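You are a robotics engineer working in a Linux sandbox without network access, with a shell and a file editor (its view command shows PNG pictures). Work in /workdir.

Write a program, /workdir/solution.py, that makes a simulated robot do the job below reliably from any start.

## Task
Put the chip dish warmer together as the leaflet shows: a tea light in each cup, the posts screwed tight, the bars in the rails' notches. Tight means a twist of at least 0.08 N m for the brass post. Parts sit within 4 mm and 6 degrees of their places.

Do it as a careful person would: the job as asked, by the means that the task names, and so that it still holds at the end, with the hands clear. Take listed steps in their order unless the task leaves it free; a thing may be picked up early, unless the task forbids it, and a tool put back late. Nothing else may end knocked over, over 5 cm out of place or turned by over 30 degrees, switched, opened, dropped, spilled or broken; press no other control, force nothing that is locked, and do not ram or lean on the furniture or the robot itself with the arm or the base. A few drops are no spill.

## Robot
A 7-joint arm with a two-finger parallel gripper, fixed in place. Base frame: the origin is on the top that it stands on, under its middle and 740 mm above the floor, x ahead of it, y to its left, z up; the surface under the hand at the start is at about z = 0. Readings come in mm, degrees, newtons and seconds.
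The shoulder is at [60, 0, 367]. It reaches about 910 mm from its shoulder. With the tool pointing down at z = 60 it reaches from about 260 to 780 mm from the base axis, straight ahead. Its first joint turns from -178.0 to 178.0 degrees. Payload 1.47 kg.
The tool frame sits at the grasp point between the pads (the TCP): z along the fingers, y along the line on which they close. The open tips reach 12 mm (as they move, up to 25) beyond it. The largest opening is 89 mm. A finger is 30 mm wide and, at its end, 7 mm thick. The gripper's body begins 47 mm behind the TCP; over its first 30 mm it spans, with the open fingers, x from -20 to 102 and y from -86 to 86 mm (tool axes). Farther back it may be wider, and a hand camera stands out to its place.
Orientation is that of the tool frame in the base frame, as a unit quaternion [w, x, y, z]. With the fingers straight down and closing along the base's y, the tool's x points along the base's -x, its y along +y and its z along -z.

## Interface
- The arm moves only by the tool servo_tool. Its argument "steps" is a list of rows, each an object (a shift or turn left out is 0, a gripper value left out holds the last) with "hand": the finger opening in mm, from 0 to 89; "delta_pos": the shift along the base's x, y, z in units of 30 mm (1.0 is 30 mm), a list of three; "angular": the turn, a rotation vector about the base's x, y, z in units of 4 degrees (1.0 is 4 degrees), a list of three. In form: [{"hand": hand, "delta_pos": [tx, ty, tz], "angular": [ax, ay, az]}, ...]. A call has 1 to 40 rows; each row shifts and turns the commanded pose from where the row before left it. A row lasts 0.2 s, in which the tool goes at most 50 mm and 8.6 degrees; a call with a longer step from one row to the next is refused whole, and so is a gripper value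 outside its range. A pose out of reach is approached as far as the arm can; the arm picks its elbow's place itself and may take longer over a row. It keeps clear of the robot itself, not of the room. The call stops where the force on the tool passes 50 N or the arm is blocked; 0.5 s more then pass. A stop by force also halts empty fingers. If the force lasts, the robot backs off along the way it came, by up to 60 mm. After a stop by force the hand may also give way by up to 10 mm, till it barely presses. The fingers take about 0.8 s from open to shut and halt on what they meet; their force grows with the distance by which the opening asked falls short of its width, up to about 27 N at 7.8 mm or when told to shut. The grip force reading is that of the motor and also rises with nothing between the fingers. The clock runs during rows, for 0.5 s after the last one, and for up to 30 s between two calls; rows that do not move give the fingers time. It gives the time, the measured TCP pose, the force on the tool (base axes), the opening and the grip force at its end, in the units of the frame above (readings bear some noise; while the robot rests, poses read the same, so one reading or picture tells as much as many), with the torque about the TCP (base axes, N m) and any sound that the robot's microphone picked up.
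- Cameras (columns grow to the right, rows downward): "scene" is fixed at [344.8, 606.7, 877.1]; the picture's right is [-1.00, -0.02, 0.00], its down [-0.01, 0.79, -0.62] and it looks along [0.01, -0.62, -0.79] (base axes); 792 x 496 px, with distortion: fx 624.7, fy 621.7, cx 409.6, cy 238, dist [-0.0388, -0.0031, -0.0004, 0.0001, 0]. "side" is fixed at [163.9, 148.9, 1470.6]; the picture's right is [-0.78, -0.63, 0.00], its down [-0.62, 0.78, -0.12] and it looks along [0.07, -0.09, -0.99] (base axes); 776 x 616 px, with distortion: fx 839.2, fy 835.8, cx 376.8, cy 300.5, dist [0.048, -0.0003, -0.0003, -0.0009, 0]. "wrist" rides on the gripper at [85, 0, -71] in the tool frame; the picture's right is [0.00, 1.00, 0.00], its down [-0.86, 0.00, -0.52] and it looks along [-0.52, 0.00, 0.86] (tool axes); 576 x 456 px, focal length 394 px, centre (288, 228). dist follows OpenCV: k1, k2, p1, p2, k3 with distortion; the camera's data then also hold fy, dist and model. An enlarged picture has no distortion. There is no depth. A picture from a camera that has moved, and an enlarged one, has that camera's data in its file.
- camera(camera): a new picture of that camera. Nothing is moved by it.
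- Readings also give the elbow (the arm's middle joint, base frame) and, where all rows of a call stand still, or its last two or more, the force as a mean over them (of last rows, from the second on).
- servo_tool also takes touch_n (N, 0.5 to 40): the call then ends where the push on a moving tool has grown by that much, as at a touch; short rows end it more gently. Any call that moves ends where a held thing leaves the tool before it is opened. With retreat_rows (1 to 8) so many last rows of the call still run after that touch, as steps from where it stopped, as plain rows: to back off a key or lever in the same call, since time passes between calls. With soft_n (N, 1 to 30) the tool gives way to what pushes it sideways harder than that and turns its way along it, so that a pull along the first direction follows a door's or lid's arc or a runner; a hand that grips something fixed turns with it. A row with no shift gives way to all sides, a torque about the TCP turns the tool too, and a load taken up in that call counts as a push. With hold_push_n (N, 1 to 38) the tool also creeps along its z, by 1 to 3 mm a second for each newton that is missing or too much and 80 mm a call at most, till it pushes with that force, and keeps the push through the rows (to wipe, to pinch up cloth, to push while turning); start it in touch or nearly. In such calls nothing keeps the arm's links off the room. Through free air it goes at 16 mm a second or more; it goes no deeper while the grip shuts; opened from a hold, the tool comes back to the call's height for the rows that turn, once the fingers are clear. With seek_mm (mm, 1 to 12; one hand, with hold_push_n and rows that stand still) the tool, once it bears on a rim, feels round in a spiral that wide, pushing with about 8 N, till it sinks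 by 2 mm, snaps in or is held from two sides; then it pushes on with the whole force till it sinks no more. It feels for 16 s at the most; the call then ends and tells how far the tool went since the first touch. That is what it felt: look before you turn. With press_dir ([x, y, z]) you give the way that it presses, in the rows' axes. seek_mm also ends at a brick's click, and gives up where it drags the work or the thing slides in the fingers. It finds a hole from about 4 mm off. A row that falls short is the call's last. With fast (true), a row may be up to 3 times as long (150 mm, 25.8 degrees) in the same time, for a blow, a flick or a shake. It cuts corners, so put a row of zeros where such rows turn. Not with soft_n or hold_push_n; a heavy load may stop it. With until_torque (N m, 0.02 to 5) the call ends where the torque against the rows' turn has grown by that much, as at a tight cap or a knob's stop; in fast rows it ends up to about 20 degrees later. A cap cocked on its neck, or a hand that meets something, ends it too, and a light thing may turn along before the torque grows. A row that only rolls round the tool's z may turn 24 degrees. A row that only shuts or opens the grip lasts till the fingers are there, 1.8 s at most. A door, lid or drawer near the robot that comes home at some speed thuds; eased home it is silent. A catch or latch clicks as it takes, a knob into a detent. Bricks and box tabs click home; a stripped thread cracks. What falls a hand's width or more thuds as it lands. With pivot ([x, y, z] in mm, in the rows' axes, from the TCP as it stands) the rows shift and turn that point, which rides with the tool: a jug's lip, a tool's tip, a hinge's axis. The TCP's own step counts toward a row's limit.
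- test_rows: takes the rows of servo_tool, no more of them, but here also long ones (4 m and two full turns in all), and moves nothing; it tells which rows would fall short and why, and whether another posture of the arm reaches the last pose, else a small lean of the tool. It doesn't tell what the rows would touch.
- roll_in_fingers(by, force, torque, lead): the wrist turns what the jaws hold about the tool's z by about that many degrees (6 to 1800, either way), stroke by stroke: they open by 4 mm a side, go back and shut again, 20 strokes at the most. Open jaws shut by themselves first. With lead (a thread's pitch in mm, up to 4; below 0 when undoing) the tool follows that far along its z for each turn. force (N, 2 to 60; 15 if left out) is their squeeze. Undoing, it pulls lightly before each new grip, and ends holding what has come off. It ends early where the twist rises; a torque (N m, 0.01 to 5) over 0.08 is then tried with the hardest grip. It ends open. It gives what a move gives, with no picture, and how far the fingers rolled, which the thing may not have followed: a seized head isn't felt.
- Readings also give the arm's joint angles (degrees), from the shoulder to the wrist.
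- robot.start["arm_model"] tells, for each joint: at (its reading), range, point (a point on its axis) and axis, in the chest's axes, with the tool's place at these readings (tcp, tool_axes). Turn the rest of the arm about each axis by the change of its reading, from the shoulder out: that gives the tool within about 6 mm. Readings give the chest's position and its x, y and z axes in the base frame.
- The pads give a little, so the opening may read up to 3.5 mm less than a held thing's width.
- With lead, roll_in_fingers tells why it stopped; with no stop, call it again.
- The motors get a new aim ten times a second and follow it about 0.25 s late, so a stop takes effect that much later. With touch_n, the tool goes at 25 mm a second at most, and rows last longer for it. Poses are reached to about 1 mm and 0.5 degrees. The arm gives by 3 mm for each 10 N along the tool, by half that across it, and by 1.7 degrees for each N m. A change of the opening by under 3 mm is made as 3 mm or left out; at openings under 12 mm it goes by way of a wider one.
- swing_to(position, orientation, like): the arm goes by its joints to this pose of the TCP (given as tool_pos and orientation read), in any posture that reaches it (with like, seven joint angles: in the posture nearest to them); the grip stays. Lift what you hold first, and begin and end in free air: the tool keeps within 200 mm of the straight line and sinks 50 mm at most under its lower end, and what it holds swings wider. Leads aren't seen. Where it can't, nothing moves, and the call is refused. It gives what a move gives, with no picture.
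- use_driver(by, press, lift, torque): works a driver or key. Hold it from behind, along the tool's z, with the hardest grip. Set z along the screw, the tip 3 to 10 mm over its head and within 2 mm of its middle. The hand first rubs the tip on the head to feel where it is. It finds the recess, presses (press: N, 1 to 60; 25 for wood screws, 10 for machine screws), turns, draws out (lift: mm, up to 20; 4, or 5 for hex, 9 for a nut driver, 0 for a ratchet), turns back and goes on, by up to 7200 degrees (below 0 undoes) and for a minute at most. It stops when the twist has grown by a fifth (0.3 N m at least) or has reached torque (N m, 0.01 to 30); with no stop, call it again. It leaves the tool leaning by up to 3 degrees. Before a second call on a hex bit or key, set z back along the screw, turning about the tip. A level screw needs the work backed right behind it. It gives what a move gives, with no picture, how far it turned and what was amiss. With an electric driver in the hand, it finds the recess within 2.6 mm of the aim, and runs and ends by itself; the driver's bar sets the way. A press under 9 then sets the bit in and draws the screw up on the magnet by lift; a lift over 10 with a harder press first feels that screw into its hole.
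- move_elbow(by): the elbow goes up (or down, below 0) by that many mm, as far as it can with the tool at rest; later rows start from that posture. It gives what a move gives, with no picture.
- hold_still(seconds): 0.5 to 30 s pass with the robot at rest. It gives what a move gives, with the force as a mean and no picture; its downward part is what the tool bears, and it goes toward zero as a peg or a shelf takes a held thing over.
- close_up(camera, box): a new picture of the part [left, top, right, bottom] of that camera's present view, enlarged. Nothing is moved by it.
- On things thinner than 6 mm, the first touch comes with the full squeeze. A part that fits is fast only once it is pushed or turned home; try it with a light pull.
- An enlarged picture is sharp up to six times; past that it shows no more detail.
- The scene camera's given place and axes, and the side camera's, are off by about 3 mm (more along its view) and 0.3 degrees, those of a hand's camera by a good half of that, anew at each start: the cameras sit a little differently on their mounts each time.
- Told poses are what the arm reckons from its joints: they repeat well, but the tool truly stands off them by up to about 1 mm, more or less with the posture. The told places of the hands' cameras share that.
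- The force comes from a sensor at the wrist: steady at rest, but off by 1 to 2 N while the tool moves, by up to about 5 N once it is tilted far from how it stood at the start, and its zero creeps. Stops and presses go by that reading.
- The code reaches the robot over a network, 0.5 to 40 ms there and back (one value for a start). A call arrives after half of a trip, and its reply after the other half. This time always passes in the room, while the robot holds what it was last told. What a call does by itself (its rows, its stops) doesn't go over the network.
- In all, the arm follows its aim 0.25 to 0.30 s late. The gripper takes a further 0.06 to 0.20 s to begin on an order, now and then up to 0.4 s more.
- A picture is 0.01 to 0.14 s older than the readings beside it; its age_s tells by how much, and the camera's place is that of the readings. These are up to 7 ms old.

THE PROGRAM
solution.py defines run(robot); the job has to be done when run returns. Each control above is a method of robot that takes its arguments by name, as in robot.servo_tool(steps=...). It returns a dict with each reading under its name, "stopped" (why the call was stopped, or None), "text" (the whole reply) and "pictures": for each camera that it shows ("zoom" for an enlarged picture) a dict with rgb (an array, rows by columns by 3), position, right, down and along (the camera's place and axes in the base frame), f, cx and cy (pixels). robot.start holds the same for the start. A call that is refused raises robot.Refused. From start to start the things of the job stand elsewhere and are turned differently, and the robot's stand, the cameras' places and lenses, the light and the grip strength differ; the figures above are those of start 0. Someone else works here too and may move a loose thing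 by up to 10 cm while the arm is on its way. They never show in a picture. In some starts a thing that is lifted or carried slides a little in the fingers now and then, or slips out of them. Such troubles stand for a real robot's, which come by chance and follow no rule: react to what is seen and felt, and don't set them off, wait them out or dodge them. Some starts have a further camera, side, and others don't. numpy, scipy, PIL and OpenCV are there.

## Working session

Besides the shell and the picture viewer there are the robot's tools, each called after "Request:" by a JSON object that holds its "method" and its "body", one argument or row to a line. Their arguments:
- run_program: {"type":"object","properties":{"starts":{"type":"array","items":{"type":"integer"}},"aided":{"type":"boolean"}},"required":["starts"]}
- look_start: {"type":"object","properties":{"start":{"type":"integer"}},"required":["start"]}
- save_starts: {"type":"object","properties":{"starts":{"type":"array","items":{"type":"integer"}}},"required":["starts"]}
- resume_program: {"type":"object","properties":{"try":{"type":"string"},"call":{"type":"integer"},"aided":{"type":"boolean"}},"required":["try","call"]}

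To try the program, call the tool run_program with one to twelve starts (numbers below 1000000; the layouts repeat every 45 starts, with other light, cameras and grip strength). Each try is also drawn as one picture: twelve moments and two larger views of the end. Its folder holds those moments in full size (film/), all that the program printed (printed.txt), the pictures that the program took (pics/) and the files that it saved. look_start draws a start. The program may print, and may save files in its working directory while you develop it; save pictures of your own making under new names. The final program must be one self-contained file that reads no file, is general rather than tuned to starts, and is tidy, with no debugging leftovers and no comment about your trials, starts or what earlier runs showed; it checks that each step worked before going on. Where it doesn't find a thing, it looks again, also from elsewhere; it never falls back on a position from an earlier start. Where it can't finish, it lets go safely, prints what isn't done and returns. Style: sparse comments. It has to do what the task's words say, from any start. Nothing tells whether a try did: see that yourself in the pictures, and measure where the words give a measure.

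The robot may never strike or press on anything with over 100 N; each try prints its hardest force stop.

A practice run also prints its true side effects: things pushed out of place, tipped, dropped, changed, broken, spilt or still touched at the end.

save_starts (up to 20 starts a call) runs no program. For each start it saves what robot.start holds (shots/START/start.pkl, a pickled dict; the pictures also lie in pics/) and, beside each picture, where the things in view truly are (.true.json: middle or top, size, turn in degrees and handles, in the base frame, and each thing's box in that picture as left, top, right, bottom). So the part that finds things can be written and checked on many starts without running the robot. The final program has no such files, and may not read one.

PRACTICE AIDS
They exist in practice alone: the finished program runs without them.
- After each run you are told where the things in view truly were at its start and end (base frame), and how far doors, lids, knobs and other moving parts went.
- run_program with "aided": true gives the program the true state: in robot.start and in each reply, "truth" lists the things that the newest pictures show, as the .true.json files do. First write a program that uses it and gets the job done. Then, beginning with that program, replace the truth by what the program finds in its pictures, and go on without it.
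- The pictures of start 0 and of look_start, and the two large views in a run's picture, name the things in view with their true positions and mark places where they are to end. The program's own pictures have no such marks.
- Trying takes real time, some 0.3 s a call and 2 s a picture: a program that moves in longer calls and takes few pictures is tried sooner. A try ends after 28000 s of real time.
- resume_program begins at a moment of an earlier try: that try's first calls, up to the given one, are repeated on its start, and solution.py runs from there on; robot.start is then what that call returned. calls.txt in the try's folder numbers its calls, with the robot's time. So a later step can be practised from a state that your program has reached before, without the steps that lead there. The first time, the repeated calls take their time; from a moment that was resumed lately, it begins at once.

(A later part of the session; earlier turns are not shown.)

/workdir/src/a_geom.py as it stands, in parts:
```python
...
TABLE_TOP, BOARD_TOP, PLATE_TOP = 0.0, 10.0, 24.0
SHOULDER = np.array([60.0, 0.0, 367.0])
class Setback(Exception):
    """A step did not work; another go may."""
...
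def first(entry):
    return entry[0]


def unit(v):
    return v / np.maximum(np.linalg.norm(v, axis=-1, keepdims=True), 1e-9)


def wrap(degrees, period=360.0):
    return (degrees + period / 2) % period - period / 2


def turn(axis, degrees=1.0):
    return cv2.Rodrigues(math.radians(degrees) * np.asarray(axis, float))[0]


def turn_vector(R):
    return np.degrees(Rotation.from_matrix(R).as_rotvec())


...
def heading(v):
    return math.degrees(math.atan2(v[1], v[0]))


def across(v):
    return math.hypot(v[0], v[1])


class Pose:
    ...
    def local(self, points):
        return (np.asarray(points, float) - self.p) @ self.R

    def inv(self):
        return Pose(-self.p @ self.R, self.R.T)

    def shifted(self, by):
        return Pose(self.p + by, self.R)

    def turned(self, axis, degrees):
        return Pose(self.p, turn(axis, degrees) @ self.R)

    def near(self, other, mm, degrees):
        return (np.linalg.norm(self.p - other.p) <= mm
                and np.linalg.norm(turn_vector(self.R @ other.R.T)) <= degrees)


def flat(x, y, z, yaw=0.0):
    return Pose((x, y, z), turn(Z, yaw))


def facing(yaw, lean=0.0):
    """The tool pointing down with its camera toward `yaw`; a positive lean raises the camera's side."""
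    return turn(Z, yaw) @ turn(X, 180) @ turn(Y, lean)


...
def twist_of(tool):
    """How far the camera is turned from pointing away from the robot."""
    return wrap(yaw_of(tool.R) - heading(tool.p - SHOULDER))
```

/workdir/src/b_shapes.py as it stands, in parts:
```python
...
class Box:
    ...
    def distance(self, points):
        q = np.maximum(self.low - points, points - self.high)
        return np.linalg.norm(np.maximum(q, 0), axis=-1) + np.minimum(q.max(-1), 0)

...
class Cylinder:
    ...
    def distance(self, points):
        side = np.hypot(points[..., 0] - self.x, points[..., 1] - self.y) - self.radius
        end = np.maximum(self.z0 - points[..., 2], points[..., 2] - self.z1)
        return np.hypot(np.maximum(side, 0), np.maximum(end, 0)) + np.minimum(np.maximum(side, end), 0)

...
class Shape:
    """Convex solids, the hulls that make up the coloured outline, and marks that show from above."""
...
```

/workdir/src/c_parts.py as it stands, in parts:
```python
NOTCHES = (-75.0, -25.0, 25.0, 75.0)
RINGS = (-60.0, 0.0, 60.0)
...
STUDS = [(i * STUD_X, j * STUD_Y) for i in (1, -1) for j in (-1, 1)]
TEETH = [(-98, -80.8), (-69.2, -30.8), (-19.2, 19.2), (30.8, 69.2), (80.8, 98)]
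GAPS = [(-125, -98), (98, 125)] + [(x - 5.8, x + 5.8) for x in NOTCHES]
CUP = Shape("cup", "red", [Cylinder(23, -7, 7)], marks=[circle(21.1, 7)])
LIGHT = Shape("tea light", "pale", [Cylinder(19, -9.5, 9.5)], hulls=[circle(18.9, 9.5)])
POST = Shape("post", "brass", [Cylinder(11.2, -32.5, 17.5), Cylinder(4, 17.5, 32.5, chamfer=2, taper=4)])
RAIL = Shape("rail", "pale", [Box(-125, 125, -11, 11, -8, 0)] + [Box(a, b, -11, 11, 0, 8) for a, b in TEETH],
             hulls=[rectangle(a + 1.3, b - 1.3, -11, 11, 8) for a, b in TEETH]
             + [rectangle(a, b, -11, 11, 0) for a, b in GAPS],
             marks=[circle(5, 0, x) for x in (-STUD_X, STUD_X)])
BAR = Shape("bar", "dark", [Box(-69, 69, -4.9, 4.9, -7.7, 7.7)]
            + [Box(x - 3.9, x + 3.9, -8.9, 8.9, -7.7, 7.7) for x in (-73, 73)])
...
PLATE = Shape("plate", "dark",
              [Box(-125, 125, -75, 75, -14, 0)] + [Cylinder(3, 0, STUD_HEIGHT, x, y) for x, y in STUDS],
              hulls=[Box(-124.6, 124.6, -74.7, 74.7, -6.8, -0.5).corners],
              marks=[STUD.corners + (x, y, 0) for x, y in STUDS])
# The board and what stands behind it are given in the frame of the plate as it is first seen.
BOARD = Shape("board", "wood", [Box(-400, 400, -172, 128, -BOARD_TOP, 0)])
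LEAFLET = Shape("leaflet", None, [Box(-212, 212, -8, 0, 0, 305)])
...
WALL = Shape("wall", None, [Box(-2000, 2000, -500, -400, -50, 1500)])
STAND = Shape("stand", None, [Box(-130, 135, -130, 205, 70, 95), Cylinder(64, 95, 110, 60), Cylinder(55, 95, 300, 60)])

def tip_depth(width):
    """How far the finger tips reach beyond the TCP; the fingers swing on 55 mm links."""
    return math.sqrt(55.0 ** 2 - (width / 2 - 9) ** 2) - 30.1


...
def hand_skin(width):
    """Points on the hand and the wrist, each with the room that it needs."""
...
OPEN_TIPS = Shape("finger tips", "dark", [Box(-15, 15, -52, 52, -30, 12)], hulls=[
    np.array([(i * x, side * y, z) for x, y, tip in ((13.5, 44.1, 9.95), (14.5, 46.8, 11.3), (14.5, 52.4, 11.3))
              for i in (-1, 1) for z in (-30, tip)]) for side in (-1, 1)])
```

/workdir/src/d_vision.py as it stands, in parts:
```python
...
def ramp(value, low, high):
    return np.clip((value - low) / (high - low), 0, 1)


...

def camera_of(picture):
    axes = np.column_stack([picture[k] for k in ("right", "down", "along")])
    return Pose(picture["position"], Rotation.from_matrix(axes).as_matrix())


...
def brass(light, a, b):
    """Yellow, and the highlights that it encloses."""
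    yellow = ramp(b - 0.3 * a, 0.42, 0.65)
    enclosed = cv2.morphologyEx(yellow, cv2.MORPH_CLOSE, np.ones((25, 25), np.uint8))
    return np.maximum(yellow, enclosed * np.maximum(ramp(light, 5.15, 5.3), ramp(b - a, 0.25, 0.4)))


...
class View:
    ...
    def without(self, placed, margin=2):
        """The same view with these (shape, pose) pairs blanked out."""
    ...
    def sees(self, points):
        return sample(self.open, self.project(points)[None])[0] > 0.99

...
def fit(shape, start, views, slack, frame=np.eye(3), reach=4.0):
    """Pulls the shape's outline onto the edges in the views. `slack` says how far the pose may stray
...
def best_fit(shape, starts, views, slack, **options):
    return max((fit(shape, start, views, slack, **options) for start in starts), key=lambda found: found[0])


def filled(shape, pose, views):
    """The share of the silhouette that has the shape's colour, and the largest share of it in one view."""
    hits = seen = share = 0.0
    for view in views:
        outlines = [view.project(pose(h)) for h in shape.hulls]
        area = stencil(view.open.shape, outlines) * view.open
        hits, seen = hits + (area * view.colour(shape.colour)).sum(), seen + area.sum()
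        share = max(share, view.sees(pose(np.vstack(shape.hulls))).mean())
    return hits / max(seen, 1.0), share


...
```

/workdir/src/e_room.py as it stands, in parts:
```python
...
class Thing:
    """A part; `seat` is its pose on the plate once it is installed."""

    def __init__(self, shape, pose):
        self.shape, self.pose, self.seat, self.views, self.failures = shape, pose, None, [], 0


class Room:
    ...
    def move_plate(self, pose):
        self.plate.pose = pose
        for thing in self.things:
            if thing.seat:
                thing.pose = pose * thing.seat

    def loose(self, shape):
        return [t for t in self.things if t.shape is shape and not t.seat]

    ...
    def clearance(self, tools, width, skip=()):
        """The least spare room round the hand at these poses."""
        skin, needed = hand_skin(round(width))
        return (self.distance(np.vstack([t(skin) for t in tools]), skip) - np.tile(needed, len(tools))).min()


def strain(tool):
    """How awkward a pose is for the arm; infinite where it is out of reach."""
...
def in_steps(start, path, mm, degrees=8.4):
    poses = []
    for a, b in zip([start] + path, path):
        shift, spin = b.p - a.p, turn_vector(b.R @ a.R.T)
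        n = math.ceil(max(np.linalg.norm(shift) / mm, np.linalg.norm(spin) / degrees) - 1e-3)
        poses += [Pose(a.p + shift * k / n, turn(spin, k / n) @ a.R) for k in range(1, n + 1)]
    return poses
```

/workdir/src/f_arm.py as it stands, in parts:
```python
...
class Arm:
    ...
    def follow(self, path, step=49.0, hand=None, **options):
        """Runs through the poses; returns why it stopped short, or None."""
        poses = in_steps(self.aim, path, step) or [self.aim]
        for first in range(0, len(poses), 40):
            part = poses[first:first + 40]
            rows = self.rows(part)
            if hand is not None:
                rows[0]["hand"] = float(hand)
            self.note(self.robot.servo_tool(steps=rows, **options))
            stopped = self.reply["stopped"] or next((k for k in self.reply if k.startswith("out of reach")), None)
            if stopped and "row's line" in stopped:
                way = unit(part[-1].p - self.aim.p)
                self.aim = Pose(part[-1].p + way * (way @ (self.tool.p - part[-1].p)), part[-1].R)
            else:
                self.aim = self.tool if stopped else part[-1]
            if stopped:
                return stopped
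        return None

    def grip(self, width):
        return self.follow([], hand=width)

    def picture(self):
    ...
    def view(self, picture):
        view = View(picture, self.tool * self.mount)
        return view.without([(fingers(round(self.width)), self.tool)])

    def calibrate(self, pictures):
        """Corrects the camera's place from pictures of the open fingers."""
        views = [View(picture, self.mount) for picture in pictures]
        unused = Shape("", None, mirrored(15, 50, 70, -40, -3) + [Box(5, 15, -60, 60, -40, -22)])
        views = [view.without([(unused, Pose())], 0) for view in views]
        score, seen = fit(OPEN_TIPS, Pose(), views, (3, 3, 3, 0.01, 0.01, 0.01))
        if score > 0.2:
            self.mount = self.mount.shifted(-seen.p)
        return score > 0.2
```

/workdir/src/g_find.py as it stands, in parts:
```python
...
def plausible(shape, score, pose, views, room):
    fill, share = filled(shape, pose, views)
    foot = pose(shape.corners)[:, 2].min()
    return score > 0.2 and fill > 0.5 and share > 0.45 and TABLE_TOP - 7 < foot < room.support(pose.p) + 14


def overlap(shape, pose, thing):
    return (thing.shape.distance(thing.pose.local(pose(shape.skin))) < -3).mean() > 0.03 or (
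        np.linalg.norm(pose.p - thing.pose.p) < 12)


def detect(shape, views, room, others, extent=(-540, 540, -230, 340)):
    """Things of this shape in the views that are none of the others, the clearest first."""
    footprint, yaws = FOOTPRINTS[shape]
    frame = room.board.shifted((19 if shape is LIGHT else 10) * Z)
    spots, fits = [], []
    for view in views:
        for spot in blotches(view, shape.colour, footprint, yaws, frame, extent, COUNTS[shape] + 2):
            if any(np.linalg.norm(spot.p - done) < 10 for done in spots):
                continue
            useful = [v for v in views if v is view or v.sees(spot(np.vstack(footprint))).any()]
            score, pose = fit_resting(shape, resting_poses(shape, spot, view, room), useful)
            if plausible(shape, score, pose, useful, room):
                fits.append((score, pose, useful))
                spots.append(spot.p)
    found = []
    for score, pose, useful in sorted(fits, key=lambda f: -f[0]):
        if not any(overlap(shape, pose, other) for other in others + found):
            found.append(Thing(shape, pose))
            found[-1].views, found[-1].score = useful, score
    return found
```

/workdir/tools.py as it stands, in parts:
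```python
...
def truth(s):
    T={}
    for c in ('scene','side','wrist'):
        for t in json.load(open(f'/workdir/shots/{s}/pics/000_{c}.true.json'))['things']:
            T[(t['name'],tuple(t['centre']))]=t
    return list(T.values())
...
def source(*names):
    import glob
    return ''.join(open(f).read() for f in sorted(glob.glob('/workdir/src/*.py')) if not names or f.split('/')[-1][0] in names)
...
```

View /workdir/v/a.png

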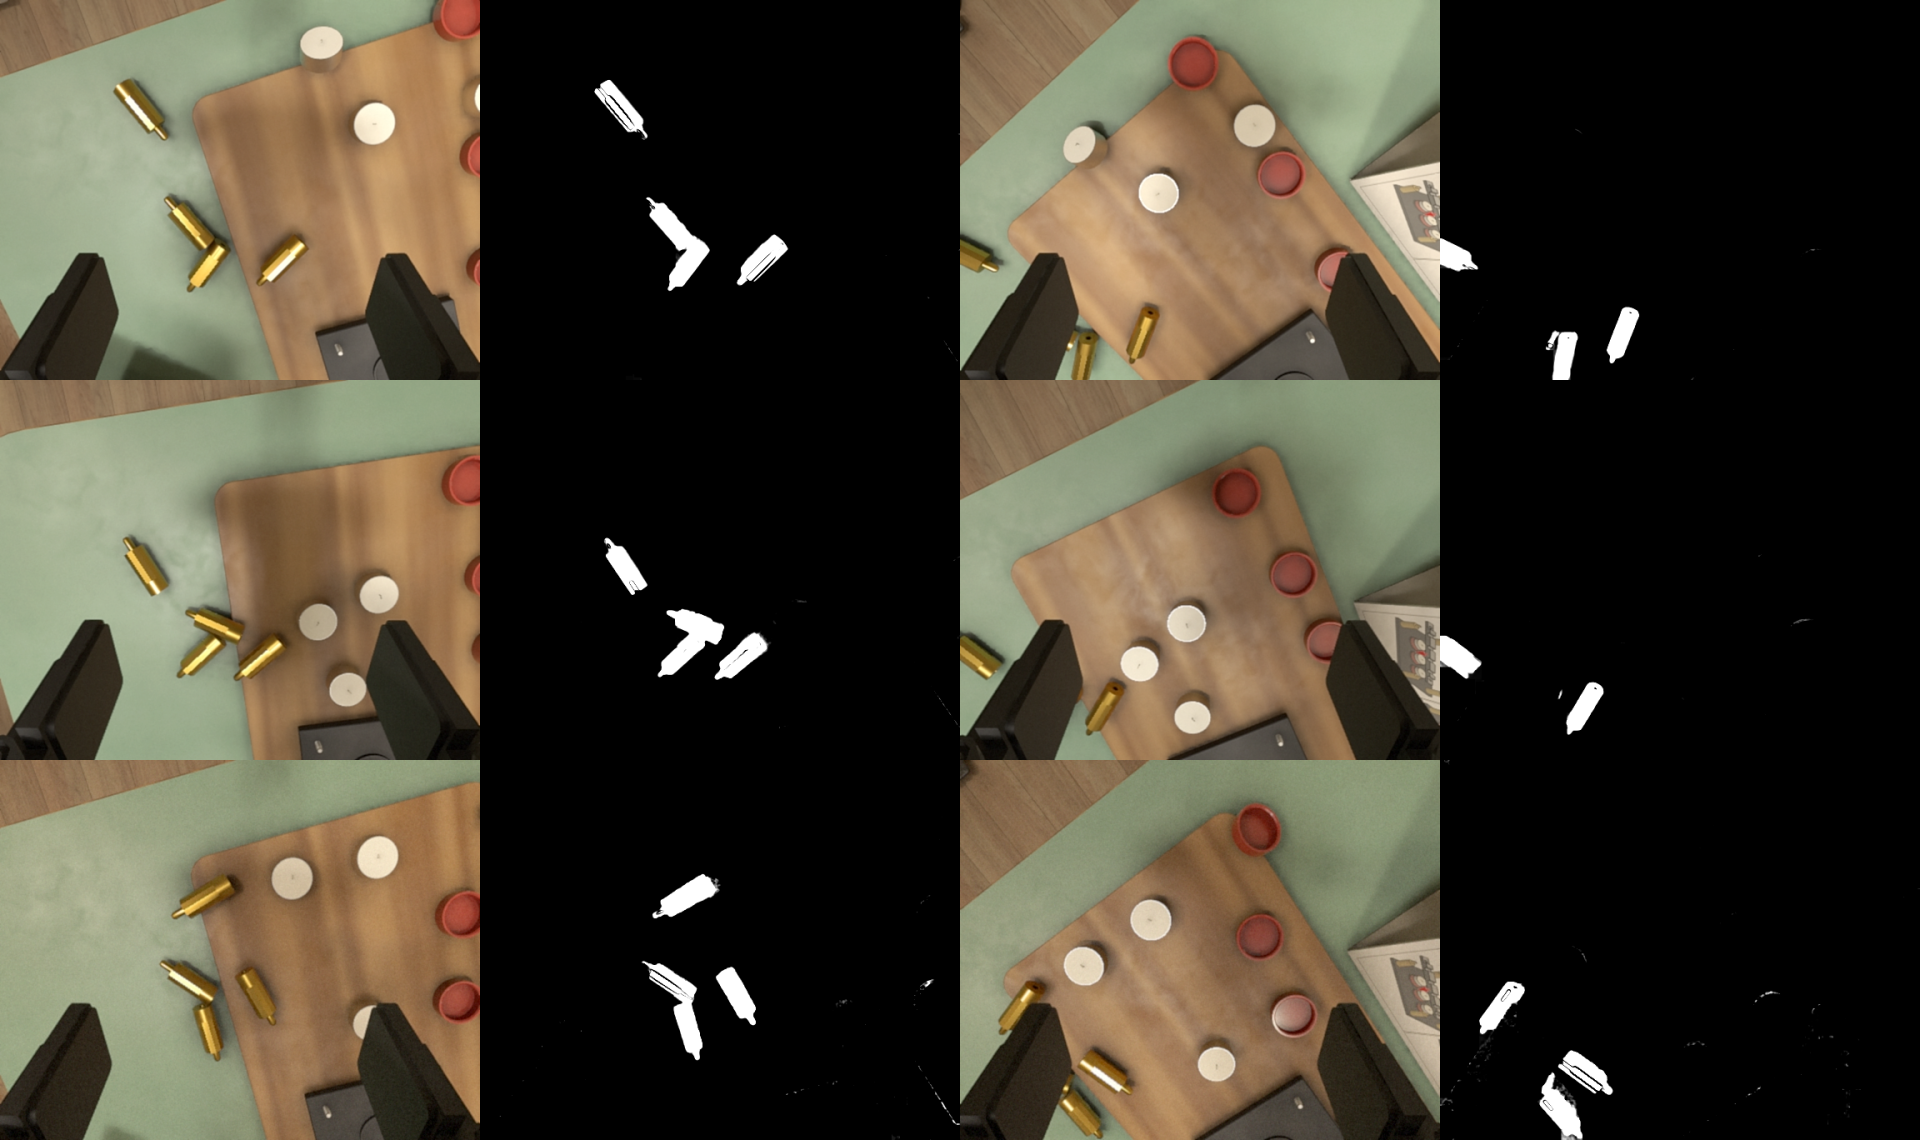

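```bash
cd /workdir && python3 - <<'E'
def sub(f,*pairs):
    s=open(f).read()
    for a,b in pairs:
        assert s.count(a)==1,(f,a,s.count(a))
        s=s.replace(a,b)
    open(f,'w').write(s)
open('tools.py','a').write('''def sub(f,*pairs):
    f='/workdir/src/'+[x for x in __import__('os').listdir('/workdir/src') if x[0]==f][0] if len(f)==1 else f
    s=open(f).read()
    for a,b in zip(pairs[::2],pairs[1::2]):
        assert s.count(a)==1,(f,a,s.count(a))
        s=s.replace(a,b)
    open(f,'w').write(s)
''')
sub('src/d_vision.py',('''    return np.maximum(yellow, enclosed * np.maximum(ramp(light, 5.15, 5.3), ramp(b - a, 0.25, 0.4)))''',
'''    return closed(np.maximum(yellow, closed(yellow, 25) * ramp(light + b - a, 5.2, 5.35)), 5)'''),
('''    enclosed = cv2.morphologyEx(yellow, cv2.MORPH_CLOSE, np.ones((25, 25), np.uint8))
''',''),
('''def camera_of(picture):''','''def closed(mask, size):
    return cv2.morphologyEx(mask, cv2.MORPH_CLOSE, np.ones((size, size), np.uint8))


def camera_of(picture):'''))
sub('src/c_parts.py',('''RAIL = Shape("rail", "pale", [Box(-125, 125, -11, 11, -8, 0)] + [Box(a, b, -11, 11, 0, 8) for a, b in TEETH],''',
'''RAIL = Shape("rail", "pale", [Box(a, b, -11, 11, -8, 8) for a, b in TEETH] + [Box(-125, 125, -11, 11, -8, 0)],'''),
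('''TEETH = [(-98, -80.8), (-69.2, -30.8), (-19.2, 19.2), (30.8, 69.2), (80.8, 98)]''','''TEETH = [(-19.2, 19.2), (-69.2, -30.8), (30.8, 69.2), (-98, -80.8), (80.8, 98)]'''),
('Box(-400, 400, -172, 128,','Box(-400, 400, -170, 130,'),
('''STAND = Shape("stand", None, [Box(-130, 135, -130, 205, 70, 95), Cylinder(64, 95, 110, 60), Cylinder(55, 95, 300, 60)])''',
'''STAND = Shape("stand", None, [Box(-130, 135, -130, 205, 70, 95), Cylinder(116, 0, 70),
                              Cylinder(64, 95, 110, 60), Cylinder(55, 95, 300, 60)])'''))
sub('src/g_find.py',('''    return (thing.shape.distance(thing.pose.local(pose(shape.skin))) < -3).mean() > 0.03 or (
        np.linalg.norm(pose.p - thing.pose.p) < 12)''','''    inside = thing.shape.distance(thing.pose.local(pose(shape.skin * 0.6))) < -1.5
    return inside.mean() > 0.05 or np.linalg.norm(pose.p - thing.pose.p) < 12'''))
E
python3 - <<'E'
import sys; sys.path.insert(0,'/workdir')
from tools import *
G={}; exec(source(),G); globals().update(G)
import time
print(len(hand_skin(40)[0]))
room=Room(flat(261.6,-92,24,45))
for s in (0,5,8):
    for t in truth(s): print(s,t['name'],t['centre'],t['size'],t['yaw'],t['tilt']) if s==0 or t['name']=='grid bar' else 0
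t=time.time()
for i in range(20): room.clearance([Pose((300,-50,40),facing(0))],40)
print((time.time()-t)/20); t=time.time()
for i in range(200): strain(Pose((300,-50,40),facing(0)))
print((time.time()-t)/200)
E
python3 t8.py runs/013_* | cut -c1-260
```

```text
1156
0 candle cup [620.0, 124.0, 15.0] [46.0, 46.0, 14.0] -32.0 24
0 tea light [545.0, 203.0, 16.0] [38.0, 38.0, 19.0] 112.0 26
0 candle cup [513.0, 55.0, 17.0] [46.0, 46.0, 14.0] -83.0 0
0 tea light [436.0, 100.0, 20.0] [38.0, 38.0, 19.0] 110.0 0
0 candle cup [442.0, -94.0, 17.0] [46.0, 46.0, 14.0] -171.0 0
0 tea light [611.0, 24.0, 20.0] [38.0, 38.0, 19.0] -27.0 0
0 notched rail [168.0, -380.0, 18.0] [250.0, 22.0, 16.0] -135.0 0
0 notched rail [122.0, -334.0, 18.0] [250.0, 22.0, 16.0] -135.0 0
0 grid bar [99.0, -191.0, 18.0] [18.0, 154.0, 16.0] -135.0 0
0 grid bar [59.0, -231.0, 18.0] [18.0, 154.0, 16.0] -135.0 0
0 grid bar [20.0, -270.0, 18.0] [18.0, 154.0, 16.0] -135.0 0
0 grid bar [-20.0, -310.0, 18.0] [18.0, 154.0, 16.0] -135.0 0
0 brass post [442.0, 193.0, 21.0] [22.0, 22.0, 65.0] -131.0 90
0 brass post [308.0, 181.0, 11.0] [22.0, 22.0, 65.0] 149.0 90
0 brass post [350.0, 230.0, 11.0] [22.0, 22.0, 65.0] 156.0 90
0 brass post [346.0, 114.0, 21.0] [22.0, 22.0, 65.0] 80.0 90
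5 grid bar [99.0, -191.0, 18.0] [18.0, 154.0, 16.0] -135.0 0
5 grid bar [59.0, -231.0, 18.0] [18.0, 154.0, 16.0] -135.0 0
5 grid bar [20.0, -270.0, 18.0] [18.0, 154.0, 16.0] -135.0 0
5 grid bar [-66.0, -363.0, 9.0] [18.0, 154.0, 16.0] -137.0 90
8 grid bar [205.0, 35.0, 18.0] [18.0, 154.0, 16.0] -90.0 0
8 grid bar [202.0, -200.0, 9.0] [18.0, 154.0, 16.0] 95.0 90
8 grid bar [205.0, -77.0, 18.0] [18.0, 154.0, 16.0] -90.0 0
8 grid bar [205.0, -133.0, 18.0] [18.0, 154.0, 16.0] -90.0 0
0.0004406571388244629
1.8906593322753906e-05
== start 1 plate [ 226.7 -127.8   23.8] 45.05 0.28 board [-0.1  0.6 -0. ] 0.38
rail      6.1s  [0.52 f0.97 e1.0,-0.2 t0/0] [0.47 f0.91 e0.6,-0.5 t0/0]
bar       3.5s  [0.60 f0.88 e0.6,-0.5 t0/0] [0.58 f0.86 e0.9,-0.6 t0/0] [0.58 f0.88 e1.4,-0.3 t0/0] [0.57 f0.86 e0.8,-0.2 t0/0] [0.32 f0.86 e273.4,-10.3 t0/0]
cup       0.5s  [0.44 f0.94 e1.2,0.1 t0/0] [0.36 f0.90 e1.1,0.1 t0/0] [0.27 f0.87 e1.1,0.0 t0/0]
post      2.9s  [0.47 f0.88 e1.4,-0.0 t90/90] [0.46 f0.81 e0.8,0.1 t90/90] [0.44 f0.84 e1.2,0.2 t90/90] [0.42 f0.81 e0.2,0.2 t90/90]
tea light 0.4s  [0.63 f1.00 e0.8,1.7 t3/0] [0.56 f1.00 e0.6,-0.5 t0/0] [0.54 f0.99 e1.5,-1.2 t33/34]
== start 20 plate [250.4 225.7  24.1] 90.09 0.23 board [-5.1 -0.5 -0. ] 0.4
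rail      5.7s  [0.47 f0.97 e0.6,0.0 t0/0] [0.46 f0.98 e0.0,-0.3 t0/0]
bar       3.4s  [0.53 f0.88 e1.2,-0.2 t18/18] [0.52 f0.94 e0.4,-0.1 t0/0] [0.51 f0.91 e0.4,-0.1 t0/0] [0.47 f0.90 e0.0,-0.2 t0/0]
cup       0.5s  [0.43 f0.94 e0.8,-0.0 t0/0] [0.39 f0.93 e0.4,0.0 t0/0] [0.31 f0.90 e0.7,0.1 t0/0]
post      3.4s  [0.50 f0.90 e0.8,0.2 t90/90] [0.48 f0.90 e0.5,0.3 t111/111] [0.38 f0.84 e0.8,-0.9 t90/86] [0.36 f0.90 e25.2,31.8 t0/90] [0.33 f0.86 e0.8,-0.1 t90/90]
tea light 0.3s  [0.55 f1.00 e1.3,-0.5 t0/0] [0.53 f0.96 e1.4,-0.4 t0/0] [0.52 f1.00 e0.3,-0.6 t0/0]
== start 23 plate [249.9 120.2  24.2] 90.17 0.37 board [ 0.5 -0.1 -0. ] 0.37
rail      5.5s  [0.53 f0.95 e0.6,0.3 t0/0] [0.53 f0.96 e0.7,-0.0 t0/0]
bar       3.2s  [0.61 f0.88 e0.6,-0.1 t0/0] [0.59 f0.87 e0.3,0.3 t0/0] [0.55 f0.88 e0.4,0.2 t0/0] [0.52 f0.89 e0.4,0.3 t0/0] [0.25 f0.67 e401.0,0.9 t90/0] [0.24 f0.68 e271.3,-9.1 t90/0] [0.24 f0.53 e279.2,-9.1 t90/0]
cup       0.5s  [0.42 f0.95 e0.7,-0.2 t0/0] [0.35 f0.88 e0.8,0.1 t0/0] [0.34 f0.93 e1.1,-0.0 t0/0]
post      3.2s  [0.61 f0.86 e1.3,0.1 t90/90] [0.59 f0.84 e0.2,0.5 t90/90] [0.53 f0.86 e1.2,-0.1 t90/90] [0.46 f0.92 e1.0,0.0 t90/90]
tea light 0.4s  [0.78 f0.99 e0.9,-0.5 t0/0] [0.63 f0.99 e0.9,-1.4 t35/34] [0.57 f0.99 e1.6,-1.8 t4/0]
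== start 33 plate [261.5 -91.   24. ] 45.14 0.25 board [-2.4  0.3 -0. ] 0.3
rail      6.2s  [0.49 f0.97 e1.5,-0.3 t0/0] [0.39 f0.95 e2.8,-1.8 t18/19]
bar       3.6s  [0.59 f0.88 e2.6,-0.3 t0/0] [0.56 f0.86 e1.7,-0.3 t0/0] [0.54 f0.84 e2.5,-0.1 t0/0] [0.47 f0.86 e2.0,0.1 t0/0] [0.22 f0.68 e399.5,0.9 t90/0]
cup       0.4s  [0.42 f0.92 e1.5,-2.2 t24/25] [0.31 f0.95 e1.5,-0.1 t0/0] [0.23 f0.78 e1.8,-1.5 t4/0]
post      3.6s  [0.52 f0.86 e1.7,0.1 t90/90] [0.46 f0.87 e1.6,0.3 t90/90] [0.44 f0.84 e1.4,0.0 t90/90] [0.38 f0.80 e1.8,0.2 t90/90]
tea light 0.4s  [0.52 f0.99 e2.4,-0.5 t0/0] [0.51 f0.99 e2.1,-0.6 t0/0] [0.48 f1.00 e1.7,-0.4 t3/0]
== start 5 plate [261.6 -92.3  24. ] 44.88 0.33 board [-0.7  1.1 -0. ] 0.32
rail      6.0s  [0.56 f0.97 e1.4,-0.5 t0/0] [0.51 f0.94 e0.6,-0.2 t0/0]
bar       3.5s  [0.61 f0.85 e0.8,0.0 t0/0] [0.61 f0.91 e0.5,-0.1 t90/90] [0.59 f0.85 e1.5,-0.1 t0/0] [0.53 f0.87 e1.1,0.1 t0/0] [0.32 f0.89 e270.6,-10.3 t0/0]
cup       0.5s  [0.43 f0.93 e0.5,-0.1 t0/0] [0.34 f0.84 e1.1,0.0 t0/0] [0.27 f0.76 e1.2,0.0 t0/0]
post      3.8s  [0.53 f0.87 e1.1,-0.4 t0/0] [0.51 f0.90 e0.5,0.1 t90/90] [0.45 f0.88 e1.1,-1.6 t70/75] [0.44 f0.85 e0.2,0.3 t90/90]
tea light 0.4s  [0.65 f0.99 e0.5,-0.5 t0/0] [0.59 f1.00 e0.5,-0.4 t0/0] [0.54 f1.00 e0.4,-0.6 t0/0]
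== start 8 plate [249.9 220.   24.1] 89.84 0.31 board [-0.2  0.  -0. ] 0.39
rail      6.3s  [0.45 f0.99 e1.0,-0.1 t0/0] [0.45 f0.99 e0.7,0.1 t0/0]
bar       3.6s  [0.56 f0.89 e1.5,0.0 t90/90] [0.51 f0.86 e0.8,0.0 t0/0] [0.50 f0.88 e0.4,0.2 t0/0] [0.42 f0.93 e1.1,-0.2 t0/0]
cup       0.5s  [0.44 f0.96 e0.9,-0.0 t0/0] [0.32 f0.89 e0.8,-0.0 t0/0] [0.30 f0.81 e1.3,0.0 t0/0]
post      3.1s  [0.51 f0.89 e0.5,0.5 t90/90] [0.51 f0.82 e0.6,0.2 t90/90] [0.50 f0.80 e0.6,0.2 t90/90] [0.47 f0.88 e2.1,-3.9 t90/104]
tea light 0.3s  [0.53 f1.00 e0.7,-0.3 t0/0] [0.51 f1.00 e0.6,-0.3 t0/0] [0.51 f1.00 e0.5,-0.3 t0/0]
```

```bash
cd /workdir && python3 - <<'E'
from tools import *
sub('d','''share = max(share, view.sees(pose(np.vstack(shape.hulls))).mean())''','''share = max(share, view.sees(pose(shape.skin)).mean())''')
sub('g','''def overlap(shape, pose, thing):
    inside = thing.shape.distance(thing.pose.local(pose(shape.skin * 0.6))) < -1.5
    return inside.mean() > 0.05 or np.linalg.norm(pose.p - thing.pose.p) < 12


def detect(shape, views, room, others, extent=(-540, 540, -230, 340)):
    """Things of this shape in the views that are none of the others, the clearest first."""
''','''def detect(shape, views, room, count, extent=(-540, 540, -230, 340)):
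    """Up to so many things of this shape in the views, the clearest first."""
''','COUNTS[shape] + 2):','count + 1):',
'''        if not any(overlap(shape, pose, other) for other in others + found):
            found.append(Thing(shape, pose))
            found[-1].views, found[-1].score = useful, score
    return found
''','''        if plausible(shape, score, pose, [v.without([(shape, p) for p in found]) for v in useful], room):
            found.append(pose)
    return [Thing(shape, pose) for pose in found[:count]]
''')
sub('e','''        self.shape, self.pose, self.seat, self.views, self.failures = shape, pose, None, [], 0
''','''        self.shape, self.pose, self.seat, self.failed = shape, pose, None, []
''','''    """A part; `seat` is its pose on the plate once it is installed."""''','''    """A part; `seat` is its pose on the plate once it is installed, `failed` the grasps that didn't work."""''')
sub('f','''    def grip(self, width):
        return self.follow([], hand=width)
''','''    def move(self, path, **options):
        stopped = self.follow(path, **options)
        if stopped:
            raise Setback(stopped)

    def align(self, goal, tolerance=0.3):
        """Corrects the aim till the measured pose is at the goal."""
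        for _ in range(3):
            if not self.tool.near(goal, tolerance, tolerance):
                self.move([Pose(self.aim.p + goal.p - self.tool.p, goal.R @ self.tool.R.T @ self.aim.R)])

    def grip(self, width):
        self.move([], hand=width)
''','''        for first in range(0, len(poses), 40):
            part = poses[first:first + 40]
''','''        for k in range(0, len(poses), 40):
            part = poses[k:k + 40]
''','''next((k for k in self.reply if k.startswith("out of reach")), None)''','''next((key for key in self.reply if "out of reach" in key), None)''',
'''        score, seen = fit(OPEN_TIPS, Pose(), views, (3, 3, 3, 0.01, 0.01, 0.01))
''','''        starts = [Pose(p) for p in itertools.product((-1.5, 1.5), repeat=3)]
        score, seen = best_fit(OPEN_TIPS, starts, views, (3, 3, 3, 0.01, 0.01, 0.01), reach=2.5)
''')
E
cat > src/h_plan.py <<'E'


# ---------------------------------------------------------------- planning

NOTHING = (math.inf, None, None)
BACK_OFF = 45.0
GRIP_DEPTH = {CUP: 9.5, LIGHT: 9.0, POST: 25.0, RAIL: 12.0, BAR: 12.0}


def upright(pose):
    return pose.R[2, 2] > 0.75


def backed(tool, by=BACK_OFF):
    return tool.shifted(-by * tool.R[:, 2])


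@functools.lru_cache(None)
def grip_pose(width, depth, lean):
    """The tool in a frame on top of what it grips (x ahead, z up), with the pads so deep and centred."""
    R = facing(0, lean)
    x, z = np.meshgrid(np.arange(-15.0, 16), tip_depth(width) - np.arange(35.0))
    pad = np.stack([x, 0 * x, z], -1).reshape(-1, 3) @ R.T
    bottom = pad[:, 2].min()
    return Pose((-pad[pad[:, 2] < bottom + depth, 0].mean(), 0, -depth - bottom), R)


def grasps(shape, pose, depth=None):
    """Ways to take the thing from above: cost, tool pose and width."""
    depth, leans, offsets = depth or GRIP_DEPTH[shape], range(-30, 31, 10), [0]
    x, y, z = pose.R.T
    if shape in (BAR, RAIL):
        up, aheads = max((y, -y, z, -z), key=lambda axis: axis[2]), (x, -x)
        offsets = (0, -12, 12, -24, 24, -45, 45, -58, 58) if shape is BAR else (0, -10, 10)
    elif abs(z[2]) > 0.75:
        up = z * np.sign(z[2])
        aheads = [unit(np.cross(turn(Z, yaw) @ Y, up)) for yaw in range(0, 360, 15)]
        leans = [0] if shape is POST else leans
    else:
        up, aheads, leans = unit(Z - z * z[2]), (z, -z), range(-60, 61, 5)
        depth, offsets = shape.solids[0].radius + 8, (0, -7, 7) if shape is POST else [0]
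    middle = pose(-6 * Z) if shape is POST else pose.p
    core = pose(shape.solids[0].corners) - middle
    for ahead in aheads:
        frame = Pose(middle + up * (core @ up).max(), np.column_stack([ahead, np.cross(up, ahead), up]))
        width = round(np.ptp(core @ frame.R[:, 1]))
        for lean, offset in itertools.product(leans, offsets):
            tool = frame.shifted(offset * ahead) * grip_pose(width, depth, lean)
            yield abs(offset) / 12 + (abs(lean) / 12 if len(leans) < 9 else 0), tool, width


def opening_for(room, tool, width, thing, pose):
    """The widest opening with which the hand can come to the thing at this pose, and what that costs."""
    if room.clearance([tool], width, [thing]) > 0:
        way = [backed(tool, by) for by in (0, 15, 30, BACK_OFF)]
        for cost, spare in ((0, 22), (1, 15), (3, 9)):
            skin, needed = hand_skin(round(width + spare))
            if (room.clearance(way, width + spare, [thing]) > 0
                    and (thing.shape.distance(pose.local(tool(skin))) > needed).all()):
                return cost + 2 * (room.clearance([tool.shifted(6 * Z)], width + spare, [thing]) < 4), width + spare
    return math.inf, None


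def best_release(room, thing, held, width, places, now):
    """The easiest of the (cost, pose) places for a thing so held: cost, place and opening."""
    options = []
    for cost, place in places:
        tool = place * held.inv()
        options.append((cost + strain(tool) + abs(twist_of(tool) - twist_of(now)) / 200, place, tool))
    best = NOTHING
    for cost, place, tool in sorted(options, key=first)[:60]:
        if cost >= best[0]:
            break
        extra, opening = opening_for(room, tool, width, thing, place)
        best = min(best, (cost + extra + strain(backed(tool)) / 2, place, opening), key=first)
    return best


def best_grasp(room, thing, places, now=None, depth=None):
    """The easiest grasp that also serves for one of the places: cost, tool pose, and width with opening."""
    options = []
    for cost, tool, width in grasps(thing.shape, thing.pose, depth):
        cost += strain(tool) + strain(backed(tool)) / 2
        cost += sum(3 * (np.linalg.norm(turn_vector(tool.R @ R.T)) < 20) for R in thing.failed)
        options.append((cost + (0 if now is None or backed(tool).near(now, 10, 9) else 3), tool, width))
    best = NOTHING
    for cost, tool, width in sorted(options, key=first):
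        if cost >= best[0]:
            break
        extra, opening = opening_for(room, tool, width, thing, thing.pose)
        if cost + extra < best[0]:
            cost += extra + best_release(room, thing, tool.inv() * thing.pose, width, places, tool)[0]
            best = min(best, (cost, tool, (width, opening)), key=first)
    return best


def turned_places(shape, pose, step=15):
    """The pose and those that look the same."""
    return [(0, pose * flat(0, 0, 0, yaw)) for yaw in range(0, 360, 180 if shape in (BAR, RAIL) else step)]


def free_places(room, thing, attitude=np.eye(3), away_from=None):
    """Roomy places on the board within easy reach, each with its cost."""
    shape, spots = thing.shape, []
    height = -(shape.corners @ attitude[2]).min()
    yaws = range(0, 180, 30) if shape in (BAR, RAIL) else [0]
    for u, v, yaw in itertools.product(range(-360, 361, 30), range(-130, 101, 25), yaws):
        pose = room.board * flat(u, v, height, yaw) * Pose(R=attitude)
        cost = np.linalg.norm(pose.p - thing.pose.p) / 150 + abs(across(pose.p - SHOULDER) - 390) / 70
        if (BOARD.distance(room.board.local(pose(shape.corners * 1.15)) * [1, 1, 0] - Z) < 0).all():
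            spots.append((cost, pose))
    places = []
    for cost, pose in sorted(spots, key=first):
        points = pose(shape.skin[::3])
        spare = room.distance(points, [thing], ground=False).min()
        if away_from:
            spare = min(spare, PLATE.distance(away_from.local(points)).min())
        if spare > 16:
            places += [(cost + (40 - spare) / 6, Pose(pose.p, p.R @ attitude))
                       for _, p in turned_places(shape, Pose(pose.p, pose.R @ attitude.T), 30)]
            if len(places) >= 200:
                break
    return places


def plate_shift(room):
    """A pose near the plate's first one in which the hand can turn over each stud, and the things in its way."""
    def awkwardness(pose):
        cost = 0.0
        for stud in pose([(x, y, 60) for x, y in STUDS]):
            cost += (max(0, 235 - across(stud - SHOULDER)) / 10) ** 2
            cost += (max(0, 58 - STAND.distance(stud)) / 5) ** 2
        return cost + np.linalg.norm(pose.p - room.plate.pose.p) / 40

    def in_the_way(pose):
        return [t for t in room.things if any(PLATE.distance(p.local(t.pose(t.shape.skin))).min() < 8
                                              for p in in_steps(room.plate.pose, [pose], 15))]

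    home = room.board.shifted((PLATE_TOP - BOARD_TOP) * Z)
    options = [home.shifted(turn(Z, way) @ X * by).turned(Z, yaw)
               for way, by, yaw in itertools.product(range(0, 360, 10), (20, 30, 40), range(-20, 21, 5))]
    best = (awkwardness(room.plate.pose) - 3, None, [])
    for cost, pose in sorted(((awkwardness(p) + abs(wrap(heading(p.R[:, 0]) - heading(home.R[:, 0]))) / 20, p)
                              for p in options), key=first):
        if cost >= best[0]:
            break
        blocking = in_the_way(pose)
        best = min(best, (cost + sum(2 if t.shape.radius < 50 else 5 for t in blocking), pose, blocking), key=first)
    return best[1:]
E
git mv 2>/dev/null; mv src/h_job.py src/i_job.py
cat > t11.py <<'E'
from tools import *
G={}; exec(source(),G); globals().update(G)
import time,sys
NAME={'candle cup':CUP,'tea light':LIGHT,'brass post':POST,'notched rail':RAIL,'grid bar':BAR}
def plate_of(s):
    if s in (1,16,32,37,38): return flat(226.3,-127.3,24,45)
    return {8:flat(250,220,24,90),20:flat(250,220,24,90),23:flat(250,120,24,90),25:flat(320,-250,24,0)}.get(s,flat(261.6,-92,24,45))
def room_of(s):
    room=Room(plate_of(s)); seen=set()
    for t in truth(s):
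        sh=NAME[t['name']]; R=turn(Z,t['yaw'])
        if sh is BAR: R=turn(Z,t['yaw']+90)@turn(X,t['tilt'])
        if sh is POST: R=turn(Z,t['yaw']+90)@turn(Y,90 if t['tilt']>45 else 0)
        p=np.array(t['centre'],float)
        if t['tilt'] not in (0,90): p[2]=10-(sh.corners@R[2]).min()
        room.things.append(Thing(sh,Pose(p,R)))
    return room
if __name__=='__main__':
  for s in map(int,sys.argv[1:]):
    room=room_of(s); t=time.time(); pose,bl=plate_shift(room)
    line=f'{s} '
    if pose:
        line+=f"shift {room.plate.pose.local(pose.p)[:2].round()} {wrap(heading(pose.R[:,0])-heading(room.board.R[:,0])):.0f} r {[round(across(p-SHOULDER)) for p in pose([(x,y,0) for x,y in STUDS])]} st {min(STAND.distance(pose((x,y,60))) for x,y in STUDS):.0f} {[b.shape.name for b in bl]} {time.time()-t:.1f}s"
        for b in bl:
            pl=free_places(room,b,away_from=pose); c,tool,w=best_grasp(room,b,pl); line+=f' reloc {c:.1f}'
            if tool: b.pose=best_release(room,b,tool.inv()*b.pose,w[0],pl,tool)[1]
        room.move_plate(pose)
    print(line); line=''
    seats=[(CUP,flat(x,0,7)) for x in RINGS]+[(LIGHT,flat(x,0,14.5)) for x in RINGS]+[(POST,flat(x,y,32.5)) for x,y in STUDS]+[(RAIL,flat(0,y,58)) for y in (-56,56)]+[(BAR,flat(x,0,65.7,90)) for x in NOTCHES]
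    for sh,seat in seats:
        t=time.time(); opts=[]
        for th in room.loose(sh):
            ok=upright(th.pose); pl=turned_places(sh,room.plate.pose*seat) if ok else free_places(room,th) if sh is POST else free_places(room,th,turn(X,90))
            opts.append((*best_grasp(room,th,pl),th,ok))
        if not opts: line+=' [none]'; continue
        c,tool,w,th,ok=min(opts,key=first)
        line+=f" {sh.name[:3]}{c:.0f}"+(f"(l{math.degrees(math.asin(tool.R[2,0])):.0f},t{twist_of(tool):.0f},o{w[1]-w[0]})" if tool else '')+(f'{time.time()-t:.0f}s' if time.time()-t>2 else '')
        th.seat=seat; th.pose=room.plate.pose*seat
    print('   ',line)
E
python3 t11.py 0 1 5 8 23 25
```

```text
0 shift [ 10. -39.] 20 r [335, 231, 336, 233] st 86 [] 0.2s
     cup0(l0,t3,o22) cup1(l0,t14,o22) cup1(l0,t8,o22) tea1(l-10,t12,o22) tea2(l-20,t0,o22) tea2(l-20,t-8,o22) pos2(l-40,t-68,o22)2s pos7(l45,t28,o22) posinf posinf rai3(l0,t-56,o22) rai7(l-30,t-60,o22) bar1(l0,t53,o22) bar1(l0,t59,o22) bar2(l-10,t45,o22) bar2(l-20,t33,o22)
1 shift [ 17. -36.] 10 r [323, 221, 322, 219] st 71 [] 0.2s
     cup1(l0,t3,o22) cup2(l-10,t5,o22) cup1(l0,t9,o22) tea2(l-20,t0,o22) tea2(l-20,t4,o22) tea3(l-20,t56,o22) pos1(l45,t26,o22) pos2(l-40,t29,o22) pos2(l-35,t-44,o22) posinf rai3(l0,t-49,o22) rai8(l-30,t-53,o22) bar1(l0,t53,o22) bar2(l-10,t58,o22) bar2(l-10,t63,o22) bar4(l-10,t46,o22)
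5 shift [ 10. -39.] 20 r [335, 231, 336, 233] st 86 [] 0.2s
     cup0(l0,t-5,o22) cup1(l0,t6,o22) cup1(l0,t13,o22) tea1(l-10,t8,o22) tea1(l-10,t-12,o22) tea2(l-20,t5,o22) pos0(l0,t-2,o22) pos2(l55,t59,o22) pos6(l-30,t-39,o15) posinf rai3(l0,t-50,o22) rai7(l-30,t-55,o22) bar1(l0,t53,o22) bar2(l-10,t45,o22) bar2(l-20,t33,o22) bar7(l0,t59,o15)
8 shift [ 20. -35.] 15 r [438, 359, 341, 233] st 124 [] 0.2s
     cup0(l0,t-6,o22) cup0(l0,t4,o22) cup1(l10,t-2,o22) tea1(l-10,t-7,o22) tea1(l10,t9,o22) tea2(l-20,t-28,o22) pos2(l60,t44,o22)3s pos1(l55,t-45,o22)2s pos2(l55,t-52,o22) pos2(l55,t21,o22) rai3(l0,t-74,o22) rai3(l0,t-79,o22) bar3(l-20,t42,o22) bar3(l-30,t27,o22) bar4(l-30,t-14,o22) bar12(l-10,t64,o9)
23 shift [  7. -39.] 20 r [348, 252, 322, 214] st 65 [] 0.2s
     cup0(l0,t-3,o22) cup1(l0,t37,o22) cup0(l0,t8,o22) tea2(l-20,t-5,o22) tea3(l-20,t-41,o22) tea2(l10,t6,o22) pos3(l55,t-74,o22)5s pos4(l50,t89,o22)4s pos9(l-40,t81,o9)2s pos2(l55,t77,o22) rai4(l0,t-60,o22) rai6(l-30,t-72,o22) bar1(l0,t58,o22) bar2(l-10,t50,o22) bar2(l-20,t39,o22) bar3(l-30,t24,o22)
25 
     cup0(l0,t2,o22) cup0(l0,t5,o22) cup2(l20,t3,o22) tea1(l10,t9,o22) tea1(l10,t6,o22) tea2(l20,t12,o22) pos3(l-30,t-38,o22)3s pos3(l50,t24,o22) pos4(l50,t-30,o22) posinf rai3(l0,t92,o22) rai3(l0,t93,o22) bar2(l-10,t24,o22) bar2(l-10,t10,o22) bar2(l-10,t-5,o22) bar4(l-10,t-18,o22)
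```

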